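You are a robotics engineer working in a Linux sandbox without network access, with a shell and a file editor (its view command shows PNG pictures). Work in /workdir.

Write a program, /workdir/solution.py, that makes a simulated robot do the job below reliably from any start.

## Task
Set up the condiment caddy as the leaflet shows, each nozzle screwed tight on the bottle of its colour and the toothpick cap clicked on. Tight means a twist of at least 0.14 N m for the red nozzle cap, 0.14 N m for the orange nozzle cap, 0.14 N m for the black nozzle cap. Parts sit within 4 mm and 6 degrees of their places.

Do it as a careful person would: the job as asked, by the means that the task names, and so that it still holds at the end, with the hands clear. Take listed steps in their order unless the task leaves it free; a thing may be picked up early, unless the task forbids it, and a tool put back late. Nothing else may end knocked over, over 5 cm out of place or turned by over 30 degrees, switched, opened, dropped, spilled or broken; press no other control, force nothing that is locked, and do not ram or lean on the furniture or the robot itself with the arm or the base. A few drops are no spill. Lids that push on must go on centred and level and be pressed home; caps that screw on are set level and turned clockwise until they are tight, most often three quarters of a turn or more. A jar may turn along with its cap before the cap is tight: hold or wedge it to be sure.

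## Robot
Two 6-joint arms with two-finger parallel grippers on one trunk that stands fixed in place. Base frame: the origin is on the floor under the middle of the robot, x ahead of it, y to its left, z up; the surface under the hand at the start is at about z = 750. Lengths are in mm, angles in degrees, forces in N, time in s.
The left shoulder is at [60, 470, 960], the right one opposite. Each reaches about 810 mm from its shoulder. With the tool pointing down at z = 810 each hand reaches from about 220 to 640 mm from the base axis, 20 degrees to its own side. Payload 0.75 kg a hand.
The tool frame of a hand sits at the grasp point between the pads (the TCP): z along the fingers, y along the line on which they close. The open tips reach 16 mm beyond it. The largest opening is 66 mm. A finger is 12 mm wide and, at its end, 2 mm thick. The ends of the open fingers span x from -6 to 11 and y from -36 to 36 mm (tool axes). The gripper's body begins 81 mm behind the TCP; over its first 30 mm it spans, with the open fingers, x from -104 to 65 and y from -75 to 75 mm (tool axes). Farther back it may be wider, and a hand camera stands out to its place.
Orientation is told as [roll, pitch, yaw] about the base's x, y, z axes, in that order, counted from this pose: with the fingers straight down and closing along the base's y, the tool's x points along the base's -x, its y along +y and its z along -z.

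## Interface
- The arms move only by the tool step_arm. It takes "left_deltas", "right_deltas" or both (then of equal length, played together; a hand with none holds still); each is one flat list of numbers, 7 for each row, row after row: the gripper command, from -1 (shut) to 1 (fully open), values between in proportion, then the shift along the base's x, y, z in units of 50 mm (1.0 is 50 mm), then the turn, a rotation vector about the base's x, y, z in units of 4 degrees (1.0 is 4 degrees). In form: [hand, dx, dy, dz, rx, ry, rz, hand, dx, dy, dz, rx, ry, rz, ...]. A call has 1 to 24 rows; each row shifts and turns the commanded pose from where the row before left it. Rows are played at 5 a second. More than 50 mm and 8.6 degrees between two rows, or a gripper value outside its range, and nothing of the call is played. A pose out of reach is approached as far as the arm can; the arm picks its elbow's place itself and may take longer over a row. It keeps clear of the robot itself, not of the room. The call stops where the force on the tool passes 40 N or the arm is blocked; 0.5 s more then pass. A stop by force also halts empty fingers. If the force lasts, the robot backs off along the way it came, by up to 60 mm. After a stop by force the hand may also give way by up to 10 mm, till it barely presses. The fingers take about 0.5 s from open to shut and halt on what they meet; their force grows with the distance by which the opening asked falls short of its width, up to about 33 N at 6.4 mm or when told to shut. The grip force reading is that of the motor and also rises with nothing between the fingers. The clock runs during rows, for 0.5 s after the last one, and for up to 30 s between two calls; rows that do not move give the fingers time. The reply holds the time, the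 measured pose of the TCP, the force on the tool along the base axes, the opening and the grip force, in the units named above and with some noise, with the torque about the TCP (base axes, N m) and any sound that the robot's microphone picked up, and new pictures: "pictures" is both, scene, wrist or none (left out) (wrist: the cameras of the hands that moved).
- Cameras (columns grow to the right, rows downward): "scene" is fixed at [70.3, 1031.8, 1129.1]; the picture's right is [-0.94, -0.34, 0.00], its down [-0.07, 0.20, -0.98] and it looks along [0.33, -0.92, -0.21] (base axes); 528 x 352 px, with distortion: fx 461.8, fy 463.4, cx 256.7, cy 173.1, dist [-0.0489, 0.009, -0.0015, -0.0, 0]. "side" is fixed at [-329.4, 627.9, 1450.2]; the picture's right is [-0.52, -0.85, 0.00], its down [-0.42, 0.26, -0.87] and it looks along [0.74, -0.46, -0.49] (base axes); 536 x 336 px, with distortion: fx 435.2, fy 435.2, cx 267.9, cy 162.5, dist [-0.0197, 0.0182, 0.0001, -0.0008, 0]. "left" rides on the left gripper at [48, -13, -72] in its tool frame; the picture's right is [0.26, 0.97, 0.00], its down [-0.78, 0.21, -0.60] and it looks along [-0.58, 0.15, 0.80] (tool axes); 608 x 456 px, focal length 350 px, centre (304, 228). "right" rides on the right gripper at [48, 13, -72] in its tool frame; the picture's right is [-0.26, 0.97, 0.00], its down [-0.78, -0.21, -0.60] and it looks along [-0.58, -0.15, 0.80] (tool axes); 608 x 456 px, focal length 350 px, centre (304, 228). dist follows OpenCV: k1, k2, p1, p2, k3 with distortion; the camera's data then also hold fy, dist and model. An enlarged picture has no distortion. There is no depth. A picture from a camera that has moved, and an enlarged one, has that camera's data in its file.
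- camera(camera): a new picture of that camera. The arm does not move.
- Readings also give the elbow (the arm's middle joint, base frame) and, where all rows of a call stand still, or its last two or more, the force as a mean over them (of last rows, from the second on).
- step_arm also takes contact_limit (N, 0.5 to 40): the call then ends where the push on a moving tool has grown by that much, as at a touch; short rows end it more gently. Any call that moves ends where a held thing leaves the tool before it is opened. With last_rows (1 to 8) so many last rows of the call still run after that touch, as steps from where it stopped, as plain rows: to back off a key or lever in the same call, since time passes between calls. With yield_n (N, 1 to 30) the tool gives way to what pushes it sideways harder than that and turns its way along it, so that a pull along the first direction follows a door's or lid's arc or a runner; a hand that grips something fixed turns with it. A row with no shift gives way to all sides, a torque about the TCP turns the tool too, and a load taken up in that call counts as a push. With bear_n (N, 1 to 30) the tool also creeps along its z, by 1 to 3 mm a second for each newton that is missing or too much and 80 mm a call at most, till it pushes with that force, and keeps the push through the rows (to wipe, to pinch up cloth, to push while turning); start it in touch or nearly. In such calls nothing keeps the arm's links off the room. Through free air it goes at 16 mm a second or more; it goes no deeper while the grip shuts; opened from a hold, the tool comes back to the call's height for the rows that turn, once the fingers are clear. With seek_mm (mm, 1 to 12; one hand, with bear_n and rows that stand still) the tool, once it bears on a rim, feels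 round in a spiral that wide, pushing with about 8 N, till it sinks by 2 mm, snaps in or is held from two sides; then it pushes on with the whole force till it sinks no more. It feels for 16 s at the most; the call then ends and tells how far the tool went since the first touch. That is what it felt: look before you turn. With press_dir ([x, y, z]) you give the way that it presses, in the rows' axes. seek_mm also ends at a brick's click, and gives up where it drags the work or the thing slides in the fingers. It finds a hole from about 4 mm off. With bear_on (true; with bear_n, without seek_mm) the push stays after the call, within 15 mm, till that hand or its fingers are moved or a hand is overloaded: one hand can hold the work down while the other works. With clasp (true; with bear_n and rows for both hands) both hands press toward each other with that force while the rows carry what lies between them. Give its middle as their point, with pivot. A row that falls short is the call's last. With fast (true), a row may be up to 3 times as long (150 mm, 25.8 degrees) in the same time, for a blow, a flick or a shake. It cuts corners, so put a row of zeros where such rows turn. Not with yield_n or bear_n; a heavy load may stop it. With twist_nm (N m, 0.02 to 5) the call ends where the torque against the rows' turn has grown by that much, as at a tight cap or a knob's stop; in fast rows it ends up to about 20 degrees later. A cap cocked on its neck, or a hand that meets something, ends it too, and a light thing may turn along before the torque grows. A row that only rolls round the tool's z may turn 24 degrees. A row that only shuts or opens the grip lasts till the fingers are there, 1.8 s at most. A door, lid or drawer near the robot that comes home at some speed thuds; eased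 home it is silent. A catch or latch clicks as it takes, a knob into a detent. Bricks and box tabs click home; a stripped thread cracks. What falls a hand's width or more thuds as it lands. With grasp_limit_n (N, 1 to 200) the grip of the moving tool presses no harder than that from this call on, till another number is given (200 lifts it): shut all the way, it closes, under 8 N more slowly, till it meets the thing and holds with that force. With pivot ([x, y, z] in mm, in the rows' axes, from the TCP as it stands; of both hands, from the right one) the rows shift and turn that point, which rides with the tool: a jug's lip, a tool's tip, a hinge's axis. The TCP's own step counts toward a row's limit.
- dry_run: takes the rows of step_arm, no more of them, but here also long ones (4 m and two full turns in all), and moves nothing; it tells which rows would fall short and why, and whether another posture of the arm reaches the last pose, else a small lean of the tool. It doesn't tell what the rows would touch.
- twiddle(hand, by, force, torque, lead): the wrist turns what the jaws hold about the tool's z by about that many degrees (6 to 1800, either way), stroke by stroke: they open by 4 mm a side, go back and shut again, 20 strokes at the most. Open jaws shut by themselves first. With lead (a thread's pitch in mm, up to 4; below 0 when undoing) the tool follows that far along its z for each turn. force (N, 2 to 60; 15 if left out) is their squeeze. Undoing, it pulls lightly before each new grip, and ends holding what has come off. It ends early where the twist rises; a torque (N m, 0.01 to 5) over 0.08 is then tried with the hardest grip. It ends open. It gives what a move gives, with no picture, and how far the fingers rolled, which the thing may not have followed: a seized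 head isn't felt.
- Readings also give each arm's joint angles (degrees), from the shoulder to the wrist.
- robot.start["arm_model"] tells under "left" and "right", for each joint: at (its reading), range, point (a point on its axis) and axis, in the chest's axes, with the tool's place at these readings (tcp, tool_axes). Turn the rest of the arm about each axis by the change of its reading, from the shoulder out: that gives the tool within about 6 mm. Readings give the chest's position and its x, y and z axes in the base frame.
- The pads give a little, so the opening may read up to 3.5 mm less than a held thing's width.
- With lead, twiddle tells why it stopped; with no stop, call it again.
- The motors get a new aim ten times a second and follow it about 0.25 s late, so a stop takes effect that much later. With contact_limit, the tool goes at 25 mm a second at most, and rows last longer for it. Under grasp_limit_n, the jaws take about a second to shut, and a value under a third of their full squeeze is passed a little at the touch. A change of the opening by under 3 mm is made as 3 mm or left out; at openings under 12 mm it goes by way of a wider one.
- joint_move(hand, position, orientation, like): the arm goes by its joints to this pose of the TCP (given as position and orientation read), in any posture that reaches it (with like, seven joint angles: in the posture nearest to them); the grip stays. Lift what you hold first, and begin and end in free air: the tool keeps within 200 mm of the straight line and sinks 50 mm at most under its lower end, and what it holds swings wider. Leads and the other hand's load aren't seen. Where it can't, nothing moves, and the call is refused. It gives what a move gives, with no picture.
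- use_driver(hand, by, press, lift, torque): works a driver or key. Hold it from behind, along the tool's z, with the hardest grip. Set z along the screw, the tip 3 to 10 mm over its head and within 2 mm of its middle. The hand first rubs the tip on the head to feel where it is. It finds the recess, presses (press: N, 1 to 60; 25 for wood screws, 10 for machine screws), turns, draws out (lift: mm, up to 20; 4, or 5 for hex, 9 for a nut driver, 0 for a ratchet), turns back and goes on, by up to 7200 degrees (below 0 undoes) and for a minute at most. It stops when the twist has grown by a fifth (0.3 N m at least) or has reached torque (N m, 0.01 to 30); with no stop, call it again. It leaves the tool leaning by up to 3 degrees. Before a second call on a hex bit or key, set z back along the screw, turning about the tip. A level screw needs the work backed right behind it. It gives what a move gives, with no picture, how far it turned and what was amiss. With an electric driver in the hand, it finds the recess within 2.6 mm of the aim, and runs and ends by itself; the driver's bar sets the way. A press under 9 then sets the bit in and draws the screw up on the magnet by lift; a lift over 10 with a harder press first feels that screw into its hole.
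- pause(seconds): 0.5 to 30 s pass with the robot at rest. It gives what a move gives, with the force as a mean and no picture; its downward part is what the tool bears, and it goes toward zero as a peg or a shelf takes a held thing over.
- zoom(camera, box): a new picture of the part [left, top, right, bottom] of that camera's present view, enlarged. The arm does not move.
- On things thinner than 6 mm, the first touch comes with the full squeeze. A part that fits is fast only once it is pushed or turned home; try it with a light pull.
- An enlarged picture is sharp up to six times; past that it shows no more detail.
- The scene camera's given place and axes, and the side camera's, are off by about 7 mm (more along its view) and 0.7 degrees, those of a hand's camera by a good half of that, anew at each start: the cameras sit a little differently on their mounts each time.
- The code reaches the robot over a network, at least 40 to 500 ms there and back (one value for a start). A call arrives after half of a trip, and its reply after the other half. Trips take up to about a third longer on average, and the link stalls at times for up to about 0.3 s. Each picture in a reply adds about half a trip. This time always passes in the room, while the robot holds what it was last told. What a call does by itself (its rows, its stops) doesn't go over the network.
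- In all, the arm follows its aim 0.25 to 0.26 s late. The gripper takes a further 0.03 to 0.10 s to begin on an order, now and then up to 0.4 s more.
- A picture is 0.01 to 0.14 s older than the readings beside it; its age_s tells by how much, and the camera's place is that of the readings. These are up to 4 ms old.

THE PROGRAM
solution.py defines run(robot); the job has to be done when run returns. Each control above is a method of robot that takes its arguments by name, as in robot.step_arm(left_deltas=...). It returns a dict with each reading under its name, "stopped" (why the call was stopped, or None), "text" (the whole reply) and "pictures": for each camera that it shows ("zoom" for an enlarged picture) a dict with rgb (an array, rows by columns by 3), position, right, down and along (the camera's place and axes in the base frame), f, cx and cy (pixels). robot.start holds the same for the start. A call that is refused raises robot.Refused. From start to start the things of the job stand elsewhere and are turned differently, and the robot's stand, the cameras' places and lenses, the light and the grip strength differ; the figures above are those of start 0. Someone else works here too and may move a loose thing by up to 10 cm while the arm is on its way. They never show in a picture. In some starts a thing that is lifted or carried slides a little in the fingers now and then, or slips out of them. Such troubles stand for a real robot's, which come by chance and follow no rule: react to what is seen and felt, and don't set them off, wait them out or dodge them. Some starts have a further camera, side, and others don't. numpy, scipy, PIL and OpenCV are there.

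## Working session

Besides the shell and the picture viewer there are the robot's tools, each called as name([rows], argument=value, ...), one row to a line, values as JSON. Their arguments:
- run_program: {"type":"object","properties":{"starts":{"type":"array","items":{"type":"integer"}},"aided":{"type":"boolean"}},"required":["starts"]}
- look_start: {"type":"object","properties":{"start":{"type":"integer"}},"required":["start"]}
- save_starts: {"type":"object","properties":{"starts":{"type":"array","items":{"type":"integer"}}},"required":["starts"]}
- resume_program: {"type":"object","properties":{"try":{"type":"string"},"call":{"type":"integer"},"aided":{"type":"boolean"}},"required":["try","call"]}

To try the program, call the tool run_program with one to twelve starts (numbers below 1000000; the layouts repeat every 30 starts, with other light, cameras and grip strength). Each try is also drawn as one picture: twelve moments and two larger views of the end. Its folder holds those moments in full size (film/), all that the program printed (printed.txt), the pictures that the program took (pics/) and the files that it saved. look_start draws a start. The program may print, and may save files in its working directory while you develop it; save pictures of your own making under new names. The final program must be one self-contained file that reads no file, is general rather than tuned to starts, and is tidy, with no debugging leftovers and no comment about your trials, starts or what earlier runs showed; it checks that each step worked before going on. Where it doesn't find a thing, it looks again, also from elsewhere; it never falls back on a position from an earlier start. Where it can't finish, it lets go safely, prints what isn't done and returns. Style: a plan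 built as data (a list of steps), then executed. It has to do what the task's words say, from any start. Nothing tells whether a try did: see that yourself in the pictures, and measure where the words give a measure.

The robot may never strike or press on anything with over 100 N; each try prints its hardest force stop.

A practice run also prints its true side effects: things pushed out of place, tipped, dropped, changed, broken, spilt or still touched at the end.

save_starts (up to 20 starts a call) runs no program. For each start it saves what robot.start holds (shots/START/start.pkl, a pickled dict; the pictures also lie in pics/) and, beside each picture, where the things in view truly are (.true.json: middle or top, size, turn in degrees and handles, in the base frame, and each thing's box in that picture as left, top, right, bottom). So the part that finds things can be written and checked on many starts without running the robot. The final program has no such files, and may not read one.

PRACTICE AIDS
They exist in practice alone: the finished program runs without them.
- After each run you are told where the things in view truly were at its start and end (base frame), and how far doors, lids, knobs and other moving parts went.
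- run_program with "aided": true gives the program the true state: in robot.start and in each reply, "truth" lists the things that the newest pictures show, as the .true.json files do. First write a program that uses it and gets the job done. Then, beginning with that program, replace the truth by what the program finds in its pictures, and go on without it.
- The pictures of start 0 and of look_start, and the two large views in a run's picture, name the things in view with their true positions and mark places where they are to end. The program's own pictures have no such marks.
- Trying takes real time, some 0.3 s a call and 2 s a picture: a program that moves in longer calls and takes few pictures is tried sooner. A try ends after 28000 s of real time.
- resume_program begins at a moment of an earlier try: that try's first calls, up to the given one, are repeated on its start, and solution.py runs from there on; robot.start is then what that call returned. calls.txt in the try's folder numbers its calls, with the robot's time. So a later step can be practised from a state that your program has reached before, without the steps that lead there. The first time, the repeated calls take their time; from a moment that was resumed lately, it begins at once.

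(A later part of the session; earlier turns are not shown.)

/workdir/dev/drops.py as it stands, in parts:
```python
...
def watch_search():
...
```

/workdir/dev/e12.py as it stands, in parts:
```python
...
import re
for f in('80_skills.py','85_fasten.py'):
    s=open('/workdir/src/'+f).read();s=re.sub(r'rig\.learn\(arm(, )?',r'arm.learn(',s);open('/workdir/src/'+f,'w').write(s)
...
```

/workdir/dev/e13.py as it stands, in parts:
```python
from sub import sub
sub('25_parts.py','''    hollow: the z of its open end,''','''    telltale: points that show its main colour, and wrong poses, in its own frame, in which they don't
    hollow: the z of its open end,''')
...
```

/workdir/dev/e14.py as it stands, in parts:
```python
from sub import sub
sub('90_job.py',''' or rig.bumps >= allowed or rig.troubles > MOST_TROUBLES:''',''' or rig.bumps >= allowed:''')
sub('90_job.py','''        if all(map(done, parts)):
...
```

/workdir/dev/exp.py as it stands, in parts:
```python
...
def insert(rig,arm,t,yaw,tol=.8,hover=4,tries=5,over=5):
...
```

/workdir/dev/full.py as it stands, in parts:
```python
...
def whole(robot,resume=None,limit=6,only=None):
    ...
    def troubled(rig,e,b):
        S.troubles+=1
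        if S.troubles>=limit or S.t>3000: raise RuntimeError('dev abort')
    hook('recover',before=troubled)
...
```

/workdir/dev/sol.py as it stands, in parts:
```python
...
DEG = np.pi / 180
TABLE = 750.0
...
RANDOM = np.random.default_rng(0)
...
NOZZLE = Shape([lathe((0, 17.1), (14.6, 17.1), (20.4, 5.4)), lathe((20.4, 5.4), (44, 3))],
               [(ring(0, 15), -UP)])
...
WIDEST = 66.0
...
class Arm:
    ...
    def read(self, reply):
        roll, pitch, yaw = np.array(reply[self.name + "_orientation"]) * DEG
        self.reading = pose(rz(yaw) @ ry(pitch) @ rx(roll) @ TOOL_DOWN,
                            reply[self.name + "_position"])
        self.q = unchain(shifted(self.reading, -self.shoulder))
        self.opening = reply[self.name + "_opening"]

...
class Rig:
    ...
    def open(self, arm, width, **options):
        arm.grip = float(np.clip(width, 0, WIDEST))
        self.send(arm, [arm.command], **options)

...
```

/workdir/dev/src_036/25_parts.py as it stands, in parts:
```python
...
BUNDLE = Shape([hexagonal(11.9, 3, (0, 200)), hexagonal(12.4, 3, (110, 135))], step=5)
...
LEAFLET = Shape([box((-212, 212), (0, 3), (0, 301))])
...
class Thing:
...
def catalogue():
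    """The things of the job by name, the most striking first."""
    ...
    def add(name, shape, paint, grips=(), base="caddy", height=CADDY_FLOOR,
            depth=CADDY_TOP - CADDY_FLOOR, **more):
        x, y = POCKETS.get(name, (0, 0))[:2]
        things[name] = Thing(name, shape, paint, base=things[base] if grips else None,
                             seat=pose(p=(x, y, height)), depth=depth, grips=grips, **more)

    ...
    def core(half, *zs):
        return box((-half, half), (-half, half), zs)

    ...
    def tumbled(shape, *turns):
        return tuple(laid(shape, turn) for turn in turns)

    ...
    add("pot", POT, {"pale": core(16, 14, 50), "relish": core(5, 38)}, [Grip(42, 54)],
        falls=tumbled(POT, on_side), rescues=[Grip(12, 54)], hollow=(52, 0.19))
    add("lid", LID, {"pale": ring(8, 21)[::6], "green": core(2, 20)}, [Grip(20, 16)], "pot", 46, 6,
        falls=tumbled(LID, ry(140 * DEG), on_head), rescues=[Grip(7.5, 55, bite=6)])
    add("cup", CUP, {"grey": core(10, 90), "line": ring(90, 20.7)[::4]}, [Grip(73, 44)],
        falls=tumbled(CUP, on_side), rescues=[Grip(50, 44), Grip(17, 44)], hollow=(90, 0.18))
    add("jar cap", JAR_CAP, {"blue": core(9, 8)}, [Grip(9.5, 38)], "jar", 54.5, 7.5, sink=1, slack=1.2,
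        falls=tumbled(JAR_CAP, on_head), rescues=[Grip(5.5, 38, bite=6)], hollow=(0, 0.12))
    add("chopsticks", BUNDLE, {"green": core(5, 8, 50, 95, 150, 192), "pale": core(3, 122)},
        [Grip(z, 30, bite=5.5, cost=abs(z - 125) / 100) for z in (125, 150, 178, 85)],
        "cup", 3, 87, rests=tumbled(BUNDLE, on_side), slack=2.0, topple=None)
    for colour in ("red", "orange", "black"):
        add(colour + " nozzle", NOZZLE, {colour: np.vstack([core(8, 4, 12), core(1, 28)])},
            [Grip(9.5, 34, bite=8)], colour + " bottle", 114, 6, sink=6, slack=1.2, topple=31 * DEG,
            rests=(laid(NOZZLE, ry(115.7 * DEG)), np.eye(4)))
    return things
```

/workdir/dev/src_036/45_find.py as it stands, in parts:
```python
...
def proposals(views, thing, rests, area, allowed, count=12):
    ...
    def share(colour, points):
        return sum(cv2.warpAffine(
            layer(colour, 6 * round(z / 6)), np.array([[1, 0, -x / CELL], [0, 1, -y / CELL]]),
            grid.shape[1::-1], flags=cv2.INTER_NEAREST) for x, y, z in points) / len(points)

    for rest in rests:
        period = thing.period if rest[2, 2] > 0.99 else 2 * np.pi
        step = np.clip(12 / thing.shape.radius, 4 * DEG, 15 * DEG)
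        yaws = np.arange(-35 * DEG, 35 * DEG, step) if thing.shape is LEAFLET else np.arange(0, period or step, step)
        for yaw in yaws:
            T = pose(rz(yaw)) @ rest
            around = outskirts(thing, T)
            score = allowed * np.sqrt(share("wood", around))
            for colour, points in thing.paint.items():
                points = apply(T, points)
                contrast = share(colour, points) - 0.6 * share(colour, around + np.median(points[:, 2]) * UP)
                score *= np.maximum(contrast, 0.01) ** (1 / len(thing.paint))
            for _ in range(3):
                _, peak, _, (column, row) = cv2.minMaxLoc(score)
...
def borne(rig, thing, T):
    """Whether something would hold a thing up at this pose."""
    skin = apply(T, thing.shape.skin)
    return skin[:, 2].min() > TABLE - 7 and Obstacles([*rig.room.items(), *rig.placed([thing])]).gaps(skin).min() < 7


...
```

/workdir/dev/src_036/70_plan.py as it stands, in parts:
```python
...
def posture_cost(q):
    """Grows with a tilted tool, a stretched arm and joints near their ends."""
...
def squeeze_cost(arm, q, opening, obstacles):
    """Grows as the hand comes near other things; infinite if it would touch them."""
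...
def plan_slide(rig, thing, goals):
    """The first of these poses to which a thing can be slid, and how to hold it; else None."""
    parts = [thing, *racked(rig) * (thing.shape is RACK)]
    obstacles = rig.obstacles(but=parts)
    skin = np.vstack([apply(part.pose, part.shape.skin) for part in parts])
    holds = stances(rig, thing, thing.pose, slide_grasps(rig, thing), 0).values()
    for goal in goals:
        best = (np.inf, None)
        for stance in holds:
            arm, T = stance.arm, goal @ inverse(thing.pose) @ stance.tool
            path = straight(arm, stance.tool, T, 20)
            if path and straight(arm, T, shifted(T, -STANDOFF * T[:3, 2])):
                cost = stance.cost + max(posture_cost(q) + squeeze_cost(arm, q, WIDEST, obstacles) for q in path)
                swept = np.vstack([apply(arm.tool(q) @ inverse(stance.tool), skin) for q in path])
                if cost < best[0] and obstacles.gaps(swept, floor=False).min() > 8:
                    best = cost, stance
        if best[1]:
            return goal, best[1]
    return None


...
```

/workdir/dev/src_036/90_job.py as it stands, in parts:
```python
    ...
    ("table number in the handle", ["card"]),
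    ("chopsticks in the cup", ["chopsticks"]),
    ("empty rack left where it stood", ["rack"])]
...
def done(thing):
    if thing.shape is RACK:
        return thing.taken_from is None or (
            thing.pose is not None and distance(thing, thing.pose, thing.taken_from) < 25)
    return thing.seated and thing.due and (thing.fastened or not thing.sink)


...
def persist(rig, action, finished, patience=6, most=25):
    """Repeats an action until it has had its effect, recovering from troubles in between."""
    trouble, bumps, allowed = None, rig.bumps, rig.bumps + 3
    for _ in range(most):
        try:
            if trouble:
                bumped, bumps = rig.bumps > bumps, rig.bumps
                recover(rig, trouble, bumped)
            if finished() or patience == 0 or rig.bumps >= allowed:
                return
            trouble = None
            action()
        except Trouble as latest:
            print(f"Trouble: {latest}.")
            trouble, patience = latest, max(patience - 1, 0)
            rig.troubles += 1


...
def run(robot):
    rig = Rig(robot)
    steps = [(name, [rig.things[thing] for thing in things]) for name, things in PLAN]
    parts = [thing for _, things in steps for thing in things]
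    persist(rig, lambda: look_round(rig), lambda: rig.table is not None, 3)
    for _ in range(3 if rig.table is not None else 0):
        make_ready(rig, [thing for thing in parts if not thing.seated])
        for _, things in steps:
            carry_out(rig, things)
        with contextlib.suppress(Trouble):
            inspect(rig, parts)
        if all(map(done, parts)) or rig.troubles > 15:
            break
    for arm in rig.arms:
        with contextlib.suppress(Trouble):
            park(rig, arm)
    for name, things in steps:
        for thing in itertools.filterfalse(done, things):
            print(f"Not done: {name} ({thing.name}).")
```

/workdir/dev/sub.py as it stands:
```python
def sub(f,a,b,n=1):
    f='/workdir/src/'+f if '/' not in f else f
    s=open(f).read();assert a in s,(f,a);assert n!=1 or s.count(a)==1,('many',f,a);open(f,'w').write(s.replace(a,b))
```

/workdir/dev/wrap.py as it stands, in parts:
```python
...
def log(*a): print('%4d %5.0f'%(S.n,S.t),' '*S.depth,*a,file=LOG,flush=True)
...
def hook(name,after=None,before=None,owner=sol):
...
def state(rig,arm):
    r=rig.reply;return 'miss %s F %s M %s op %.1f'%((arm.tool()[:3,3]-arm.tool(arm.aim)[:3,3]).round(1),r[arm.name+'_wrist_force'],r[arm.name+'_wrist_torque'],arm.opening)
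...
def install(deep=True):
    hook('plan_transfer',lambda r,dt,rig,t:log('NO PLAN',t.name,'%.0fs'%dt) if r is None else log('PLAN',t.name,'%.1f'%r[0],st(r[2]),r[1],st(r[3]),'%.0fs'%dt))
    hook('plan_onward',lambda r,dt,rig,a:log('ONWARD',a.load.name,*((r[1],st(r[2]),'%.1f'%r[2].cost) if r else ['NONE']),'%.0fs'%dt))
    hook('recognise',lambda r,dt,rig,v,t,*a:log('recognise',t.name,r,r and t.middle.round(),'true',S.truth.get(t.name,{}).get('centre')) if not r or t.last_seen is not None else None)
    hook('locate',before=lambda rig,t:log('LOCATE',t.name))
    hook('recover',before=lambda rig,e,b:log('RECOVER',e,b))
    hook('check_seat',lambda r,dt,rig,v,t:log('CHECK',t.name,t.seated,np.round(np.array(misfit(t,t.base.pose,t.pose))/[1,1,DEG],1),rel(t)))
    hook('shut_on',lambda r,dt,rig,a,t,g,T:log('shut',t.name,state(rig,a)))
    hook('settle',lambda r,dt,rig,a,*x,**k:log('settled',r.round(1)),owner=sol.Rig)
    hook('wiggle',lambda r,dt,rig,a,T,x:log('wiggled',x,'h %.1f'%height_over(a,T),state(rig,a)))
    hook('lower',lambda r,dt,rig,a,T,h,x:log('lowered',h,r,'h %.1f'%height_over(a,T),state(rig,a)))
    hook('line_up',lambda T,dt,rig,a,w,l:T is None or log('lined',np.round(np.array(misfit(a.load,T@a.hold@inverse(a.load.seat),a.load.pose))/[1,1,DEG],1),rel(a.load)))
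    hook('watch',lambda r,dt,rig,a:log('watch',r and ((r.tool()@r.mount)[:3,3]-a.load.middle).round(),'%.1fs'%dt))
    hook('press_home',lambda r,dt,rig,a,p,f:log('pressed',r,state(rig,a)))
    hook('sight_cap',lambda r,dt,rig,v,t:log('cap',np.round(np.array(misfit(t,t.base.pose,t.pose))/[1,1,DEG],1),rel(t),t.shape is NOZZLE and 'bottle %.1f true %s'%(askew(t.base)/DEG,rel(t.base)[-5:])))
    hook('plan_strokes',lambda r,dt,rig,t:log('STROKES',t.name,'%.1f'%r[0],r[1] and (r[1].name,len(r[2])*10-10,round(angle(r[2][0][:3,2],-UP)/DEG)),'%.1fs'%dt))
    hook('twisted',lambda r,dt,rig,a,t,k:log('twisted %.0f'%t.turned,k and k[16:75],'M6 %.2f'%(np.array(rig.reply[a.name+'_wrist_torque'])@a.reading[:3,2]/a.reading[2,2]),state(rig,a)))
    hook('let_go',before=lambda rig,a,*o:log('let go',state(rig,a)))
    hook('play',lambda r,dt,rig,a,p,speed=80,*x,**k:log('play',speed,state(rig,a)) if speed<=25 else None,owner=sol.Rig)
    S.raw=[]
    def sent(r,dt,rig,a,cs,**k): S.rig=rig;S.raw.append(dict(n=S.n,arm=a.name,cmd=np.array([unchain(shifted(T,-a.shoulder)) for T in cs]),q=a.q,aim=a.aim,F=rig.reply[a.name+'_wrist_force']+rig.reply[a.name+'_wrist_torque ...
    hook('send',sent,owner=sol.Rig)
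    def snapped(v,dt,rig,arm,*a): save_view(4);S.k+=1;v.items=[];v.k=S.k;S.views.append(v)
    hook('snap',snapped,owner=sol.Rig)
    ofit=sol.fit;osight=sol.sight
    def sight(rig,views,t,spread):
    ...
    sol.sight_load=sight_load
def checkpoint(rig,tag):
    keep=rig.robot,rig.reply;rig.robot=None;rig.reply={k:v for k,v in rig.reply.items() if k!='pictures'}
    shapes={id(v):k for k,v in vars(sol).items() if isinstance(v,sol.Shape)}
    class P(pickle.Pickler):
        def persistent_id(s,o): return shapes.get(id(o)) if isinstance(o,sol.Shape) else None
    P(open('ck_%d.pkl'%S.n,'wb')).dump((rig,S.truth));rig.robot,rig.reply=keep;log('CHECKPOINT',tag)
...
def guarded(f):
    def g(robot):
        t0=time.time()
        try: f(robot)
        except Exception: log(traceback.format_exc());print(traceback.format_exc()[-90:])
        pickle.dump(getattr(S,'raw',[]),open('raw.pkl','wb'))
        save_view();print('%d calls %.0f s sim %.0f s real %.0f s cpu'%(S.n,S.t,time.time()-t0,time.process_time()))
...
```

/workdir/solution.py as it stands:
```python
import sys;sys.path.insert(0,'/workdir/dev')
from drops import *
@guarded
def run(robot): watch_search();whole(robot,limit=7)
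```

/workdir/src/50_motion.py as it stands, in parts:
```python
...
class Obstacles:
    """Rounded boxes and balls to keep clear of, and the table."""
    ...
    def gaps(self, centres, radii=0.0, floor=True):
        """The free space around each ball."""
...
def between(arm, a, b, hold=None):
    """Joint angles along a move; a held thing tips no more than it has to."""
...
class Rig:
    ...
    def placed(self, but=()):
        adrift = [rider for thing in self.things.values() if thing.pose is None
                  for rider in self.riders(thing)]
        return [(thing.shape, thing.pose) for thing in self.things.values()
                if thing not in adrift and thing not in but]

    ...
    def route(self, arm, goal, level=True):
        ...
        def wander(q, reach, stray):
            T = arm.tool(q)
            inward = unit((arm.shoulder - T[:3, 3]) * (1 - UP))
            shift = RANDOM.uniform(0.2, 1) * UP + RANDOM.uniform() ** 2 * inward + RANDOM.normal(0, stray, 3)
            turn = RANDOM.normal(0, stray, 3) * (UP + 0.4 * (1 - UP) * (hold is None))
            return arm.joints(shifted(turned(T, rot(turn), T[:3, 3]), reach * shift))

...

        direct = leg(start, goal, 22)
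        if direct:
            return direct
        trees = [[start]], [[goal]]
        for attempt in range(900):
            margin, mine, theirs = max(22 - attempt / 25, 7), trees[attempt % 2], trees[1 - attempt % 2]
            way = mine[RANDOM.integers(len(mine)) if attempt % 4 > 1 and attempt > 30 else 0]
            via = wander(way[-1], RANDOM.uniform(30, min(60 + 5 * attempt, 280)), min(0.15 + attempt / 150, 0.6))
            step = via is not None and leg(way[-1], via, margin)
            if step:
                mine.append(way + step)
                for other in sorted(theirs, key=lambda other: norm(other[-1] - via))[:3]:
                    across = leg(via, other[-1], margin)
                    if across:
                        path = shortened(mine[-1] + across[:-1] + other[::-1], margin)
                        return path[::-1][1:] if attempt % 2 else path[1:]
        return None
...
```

View /workdir/dev/t.png

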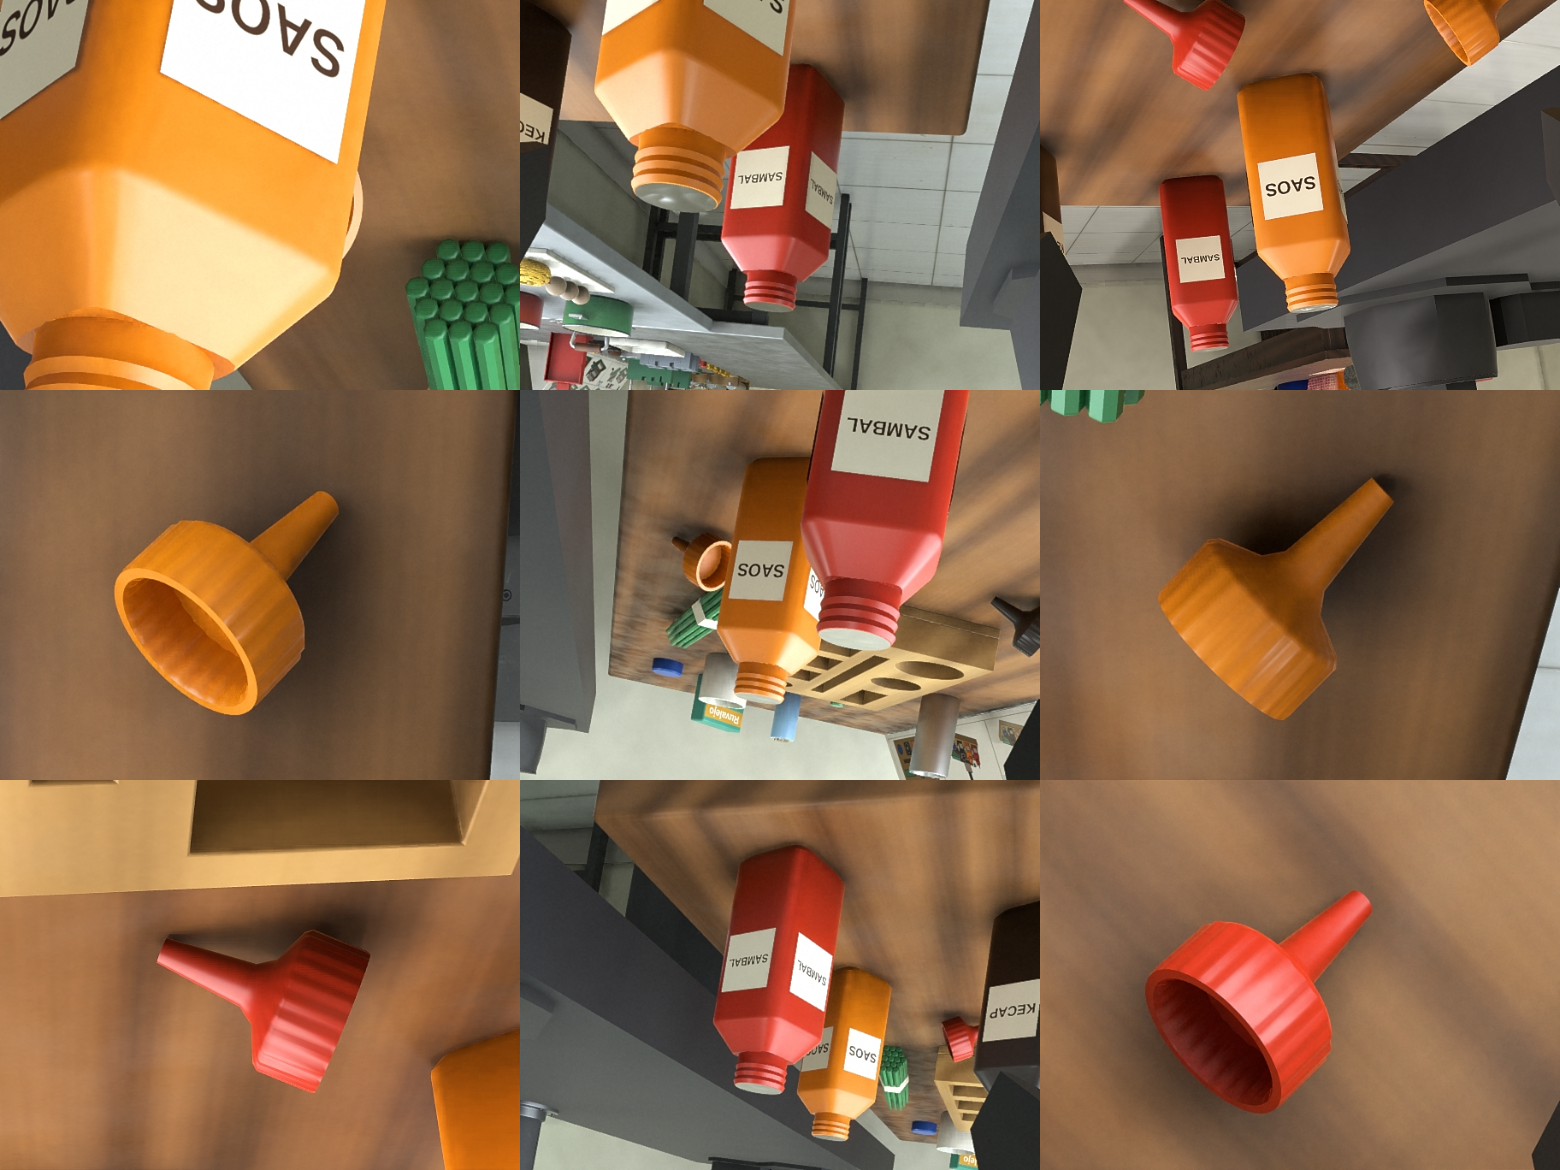

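```bash
cd /workdir && ./build.sh; cat build.sh; awk 'length>112 {print FILENAME": "FNR": "length}' src/*.py; python3 - <<'E'
import ast,re,collections
src=open('/workdir/dev/sol.py').read();t=ast.parse(src)
names=collections.Counter(re.findall(r'[A-Za-z_]\w*',src))
for n in ast.walk(t):
    if isinstance(n,(ast.FunctionDef,ast.ClassDef)) and names[n.name]<2: print('unused def',n.name)
    if isinstance(n,ast.Name) and isinstance(n.ctx,ast.Store) and names[n.id]<2: print('unused name',n.id)
    if isinstance(n,ast.Attribute) and isinstance(n.ctx,ast.Store) and names[n.attr]<2: print('unused attr',n.attr)
    if isinstance(n,(ast.Import,ast.ImportFrom)):
        for a in n.names:
            if names[a.asname or a.name]<2: print('unused import',a.name)
for f in ast.walk(t):
    if isinstance(f,ast.FunctionDef):
        loads={n.id for n in ast.walk(f) if isinstance(n,ast.Name) and isinstance(n.ctx,ast.Load)}
        stores={n.id for n in ast.walk(f) if isinstance(n,ast.Name) and isinstance(n.ctx,ast.Store)}|{a.arg for a in f.args.args}
        u=stores-loads-{'_','self'}
        if u: print(f.name,'unused locals',u)
E
grep -n "twisted" dev/*.py | cut -c1-80; cat dev/drops.py | head -70
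```

```text
#!/bin/bash
# concatenates src/*.py into dev/sol.py; "build.sh final" also writes solution.py
cd /workdir; cat src/*.py > dev/sol.py
[ "$1" = final ] && cp dev/sol.py solution.py
exit 0
src/45_find.py: 67: 117
src/45_find.py: 166: 117
src/50_motion.py: 233: 113
src/70_plan.py: 343: 113
dev/sol.py:2755:        twisted(rig, arm, nozzle, resisted)
dev/sol.py:2773:def twisted(*a):
dev/wrap.py:62:    hook('twisted',lambda r,dt,rig,a,t,k:log('twisted %.0f'%t.tur
"""dev only: drops things on purpose and stores what the search then sees"""
from full import *
def dump(rig,views,thing,tag):
    keep=rig.robot,rig.reply;rig.robot=None;rig.reply={k:v for k,v in rig.reply.items() if k!='pictures'}
    shapes={id(v):k for k,v in vars(sol).items() if isinstance(v,sol.Shape)};shapes.update({id(f):i for i,f in enumerate(sol.FINGERS)})
    class P(pickle.Pickler):
        def persistent_id(s,o): return shapes.get(id(o)) if isinstance(o,sol.Shape) else None
    def enc(v): return v and dict(jpg=cv2.imencode('.png',v.rgb)[1],f=v.focal,cx=v.centre[0]+.5,cy=v.centre[1]+.5,camera=v.camera,screens=v.screens,gain=v.gain)
    P(open('drop_%s_%d.pkl'%(thing.name.replace(' ','-'),S.n),'wb')).dump((rig,list(map(enc,views)),thing.name,S.truth.get(thing.name),tag));rig.robot,rig.reply=keep
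def undump(f):
    class U(pickle.Unpickler):
        def persistent_load(s,k): return sol.FINGERS[k] if isinstance(k,int) else getattr(sol,k)
    rig,vs,name,tr,tag=U(open(f,'rb')).load();new=catalogue()
    for k,t in rig.things.items():
        for x in vars(new[k]):
            if x not in('pose','seated','last_seen','base','fastened','confirmed','on_base','taken_from','turned','searches') or not hasattr(t,x): setattr(t,x,getattr(new[k],x))
    def dec(d):
        if not d: return None
        v=View({**d,'rgb':cv2.imdecode(d['jpg'],1)},d['camera'],d['screens'],d['gain']);v.earlier=dec(d.get('earlier'));return v
    return rig,list(map(dec,vs)),rig.things[name],tr,tag
DROP={}
def dropping():
    osend=sol.Rig.send
    def send(rig,arm,cs,**o):
        t=arm.load
        if t is not None and t.name in DROP and len(cs)>1 and not t.seated:
            k=DROP[t.name]
            if k<len(cs):
                del DROP[t.name];rows=[];g=min(66,arm.opening+9)
                if k>20: osend(rig,arm,cs[:k-10]);cs=cs[k-10:];k=10
                cs=cs[:k+3]
                for i,(A,B) in enumerate(zip([arm.command,*cs],cs)): rows+=[2*(g if i>=k else 0)/66-1,*(B[:3,3]-A[:3,3])/50,*rotvec(B[:3,:3]@A[:3,:3].T)/(4*DEG)]
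                rig.call('step_arm',**{arm.name+'_deltas':list(map(float,rows))});log('DROPPED',t.name,t.middle.round())
                rig.call('step_arm',**{arm.name+'_deltas':[-1.,0,0,0,0,0,0]});arm.command=cs[-1];arm.aim=arm.q
                if not arm.holds(arm.grasp.width): raise Lost(t)
                return 'caught again'
            DROP[t.name]-=len(cs)
        return osend(rig,arm,cs,**o)
    sol.Rig.send=send
def collect(robot,names,seat_first=()):
    install();dropping();rng=np.random.default_rng(int(abs(robot.start['left_position'][0]*10)))
    rig=sol.Rig(Spy(robot));sol.look_round(rig);rig.fix=rig.things['caddy'].pose@inverse(tp('caddy'))
    for n in seat_first: sol.carry_out(rig,[rig.things[n]])
    for n in names:
        t=rig.things[n]
        try:
            if t.pose is None: continue
            if t in racked(rig) and not handy(rig,t): sol.fetch(rig,t)
            for _ in range(2*(not rig.holder(t))):
                picks=stances(rig,t,t.pose,itertools.product(rig.arms,grasps_of(rig,t,False)),30)
                if not picks: break
                s=min(picks.values(),key=lambda s:s.cost+rng.uniform(0,1));sol.take(rig,t,s)
                if s.arm.load: break
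            arm=rig.holder(t)
            if not arm: continue
            late=rng.uniform()<(.15 if t.topple is None else .8);path=None
            for _ in range(30):
                P=t.pose if not lying(t) else blend(t.pose,turned(t.pose,swing(t.pose[:3,2],UP),t.pose[:3,3]),rng.uniform())
                P=turned(P,rz(rng.uniform(-1,1)),P[:3,3]);P[:3,3]=rig.things['caddy'].middle+[*rng.uniform(-110,110,2),rng.uniform(60,150)]
                if not late: P=blend(t.pose,P,rng.uniform(0,.4));P[2,3]=t.pose[2,3]+rng.uniform(0,70)
                q=arm.joints(P@inverse(arm.hold))
                if q is not None and rig.gap(arm,q,rig.obstacles(arm),None,t,arm.hold)>8:
                    path=rig.route(arm,q)
                    if path: break
            if path is None: sol.put_away(rig,arm);continue
            if late: rig.play(arm,path,160);path=[path[-1]]
            DROP[n]=0 if late else int(rng.integers(0,4))
            try: rig.play(arm,path,160,7)
            except Lost: pass
            sol.withdraw(rig,arm);rig.forget(t);near=np.r_[apply(t.last_seen,t.shape.middle)[:2],TABLE];views=[]
```

```bash
cd /workdir/dev && grep -n "NAMES *=" *.py | cut -c1-600; cat > e16.py <<'E'
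from sub import sub
sub('85_fasten.py','''        twisted(rig, arm, nozzle, resisted)
''','')
sub('85_fasten.py','''

def twisted(*a):
    pass
''','')
sub('45_find.py','''        yaws = np.arange(-35 * DEG, 35 * DEG, step) if thing.shape is LEAFLET else np.arange(0, period or step, step)
        for yaw in yaws:
''','''        first, last = (-35 * DEG, 35 * DEG) if thing.shape is LEAFLET else (0, period or step)
        for yaw in np.arange(first, last, step):
''')
sub('45_find.py','''    return skin[:, 2].min() > TABLE - 7 and Obstacles([*rig.room.items(), *rig.placed([thing])]).gaps(skin).min() < 7
''','''    supports = Obstacles([*rig.room.items(), *rig.placed([thing])])
    return skin[:, 2].min() > TABLE - 7 and supports.gaps(skin).min() < 7
''')
sub('50_motion.py','''            via = wander(way[-1], RANDOM.uniform(30, min(60 + 5 * attempt, 280)), min(0.15 + attempt / 150, 0.6))
''','''            reach = RANDOM.uniform(30, min(60 + 5 * attempt, 280))
            via = wander(way[-1], reach, min(0.15 + attempt / 150, 0.6))
''')
sub('70_plan.py','''                cost = stance.cost + max(posture_cost(q) + squeeze_cost(arm, q, WIDEST, obstacles) for q in path)
''','''                cost = stance.cost + max(
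                    posture_cost(q) + squeeze_cost(arm, q, WIDEST, obstacles) for q in path)
''')
sub('25_parts.py','add("chopsticks", BUNDLE, {"green": core(5, 8, 50, 95, 150, 192), "pale": core(3, 122)},','add("chopstick bundle", BUNDLE, {"green": core(5, 8, 50, 95, 150, 192), "pale": core(3, 122)},')
sub('25_parts.py','rests=tumbled(BUNDLE, on_side), slack=2.0, topple=None)','rests=tumbled(BUNDLE, on_side), topple=None)')
sub('90_job.py','["chopsticks"]','["chopstick bundle"]')
sub('90_job.py','''        except Trouble as latest:
            print(f"Trouble: {latest}.")''','''        except Exception as latest:
            print(f"Trouble: {latest}.")''')
sub('90_job.py','''"""Repeats an action until it has had its effect, recovering from troubles in between."""''','''"""Repeats an action until it has had its effect, recovering from whatever goes wrong in between."""''')
E
python3 e16.py; grep -n "chopsticks" *.py | grep -v "^sol.py\|^e[0-9]" | cut -c1-120
```

```text
exp.py:4:NAMES={'condiment caddy':'caddy','handle board':'handle','table number':'card','chilli sauce bottle':'red bottle','tomato sauce bottle':'orange bottle','soy sauce bottle':'black bottle','relish pot':'pot','pot lid':'lid','chopstick cup':'cup','chopstick bundle':'chopsticks','toothpick jar':'jar','tissue box':'tissue box','red nozzle cap':'red nozzle','orange nozzle cap':'orange nozzle','black nozzle cap':'black nozzle','toothpick jar cap':'jar cap'}
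exp.py:4:NAMES={'condiment caddy':'caddy','handle board':'handle','table number':'card','chilli sauce bottle':'red bottl
exp.py:8:    R=rz(o['yaw']*DEG)@(rx(o['tilt']*DEG)@rz(90*DEG) if n=='chopsticks' else ry(o['tilt']*DEG))
fall_test.py:2:ORDER=['pot','cup','tissue box','lid','red bottle','orange bottle','black bottle','jar','red nozzle','ora
hp.py:5:        if t.grips and n not in('handle','card','chopsticks'): t.pose=shifted(t.goal,-t.sink*UP);t.seated=True;t
hp3.py:6:        if t.grips and n not in('handle','card','chopsticks'): t.pose=shifted(t.goal,-t.sink*sink*UP);t.seated=
pd.py:3:ORDER=['pot','cup','tissue box','lid','red bottle','orange bottle','black bottle','jar','red nozzle','orange noz
plan_test.py:22:    for group in(['pot','cup','tissue box'],['lid'],[c+' bottle' for c in col]+['jar'],[c+' nozzle' for 
plan_test.py:24:        txt=t.name.replace('bottle','B').replace('nozzle','N').replace('orange ','o').replace('black ','
```

```bash
cd /workdir/dev && sed -i "s/'chopstick bundle':'chopsticks'/'chopstick bundle':'chopstick bundle'/; s/n=='chopsticks'/n=='chopstick bundle'/" exp.py && sed -i "s/'chopsticks'/'chopstick bundle'/g" fall_test.py plan_test.py && python3 - <<'E'
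import re
def rep(f,a,b):
    s=open(f).read();assert a in s,(f,a);open(f,'w').write(s.replace(a,b))
rep('wrap.py',"""    hook('twisted',lambda r,dt,rig,a,t,k:log('twisted %.0f'%t.turned,k and k[16:75],'M6 %.2f'%(np.array(rig.reply[a.name+'_wrist_torque'])@a.reading[:3,2]/a.reading[2,2]),state(rig,a)))
""","""    hook('play',lambda r,dt,rig,a,p,*x,**k:log('twisted',[round(t.turned) for t in rig.things.values() if t.shape is NOZZLE],r and r[16:75],'M6 %.2f'%(np.array(rig.reply[a.name+'_wrist_torque'])@a.reading[:3,2]/a.reading[2,2]),state(rig,a)) if 'twist_nm' in k else None,owner=sol.Rig)
""")
rep('wrap.py',"""log('RECOVER',e,b))""","""log('RECOVER',e,b,'' if isinstance(e,Trouble) else 'BUG '+''.join(traceback.format_exception(e))))""")
rep('wrap.py',"except Exception: log(traceback","except BaseException: log(traceback")
rep('wrap.py',"    new=catalogue()\n    for a in rig.arms","    new=catalogue();renamed(rig)\n    for a in rig.arms")
rep('wrap.py',"def checkpoint(rig,tag):","""def renamed(rig):
    if 'chopsticks' in rig.things: rig.things={('chopstick bundle' if k=='chopsticks' else k):t for k,t in rig.things.items()}
def checkpoint(rig,tag):""")
rep('drops.py',"new=catalogue()\n","new=catalogue();renamed(rig);name=name.replace('chopsticks','chopstick bundle')\n")
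rep('full.py',"raise RuntimeError('dev abort')","raise KeyboardInterrupt('dev abort')")
E
cat > e17.py <<'E'
from sub import sub
sub('90_job.py','''    for name, things in steps:
        for thing in itertools.filterfalse(done, things):
            print(f"Not done: {name} ({thing.name}).")
''','''    undone = [f"Not done: {name} ({thing.name})." for name, things in steps for thing in things if not done(thing)]
    print("\\n".join(undone) or "The caddy is set up.")
''')
sub('90_job.py','''    undone = [f"Not done: {name} ({thing.name})." for name, things in steps for thing in things if not done(thing)]
''','''    undone = [f"Not done: {name} ({thing.name})."
              for name, things in steps for thing in things if not done(thing)]
''')
E
python3 e17.py; cd .. && ./build.sh final && python3 -c "
import ast;ast.parse(open('solution.py').read())
import solution;print(len(solution.catalogue()))"; tail -c 300 src/85_fasten.py; grep -c "" solution.py; cat > /workdir/dev/shim.py <<'E'
import sys;sys.path.insert(0,'/workdir/dev')
from drops import *
@guarded
def run(robot): watch_search();whole(robot,limit=7)
E
```

```text
18
   sight_cap(rig, [rig.snap(arm)], nozzle)
    down = -misfit(nozzle, nozzle.base.pose, nozzle.pose)[1] / nozzle.sink
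    if down < 0.6:
        nozzle.turned = THREAD * max(0, down)
        raise Trouble(f"the {nozzle.name} has not gone down")
    nozzle.fastened = abs(askew(nozzle.base)) < PLAY


2937
```

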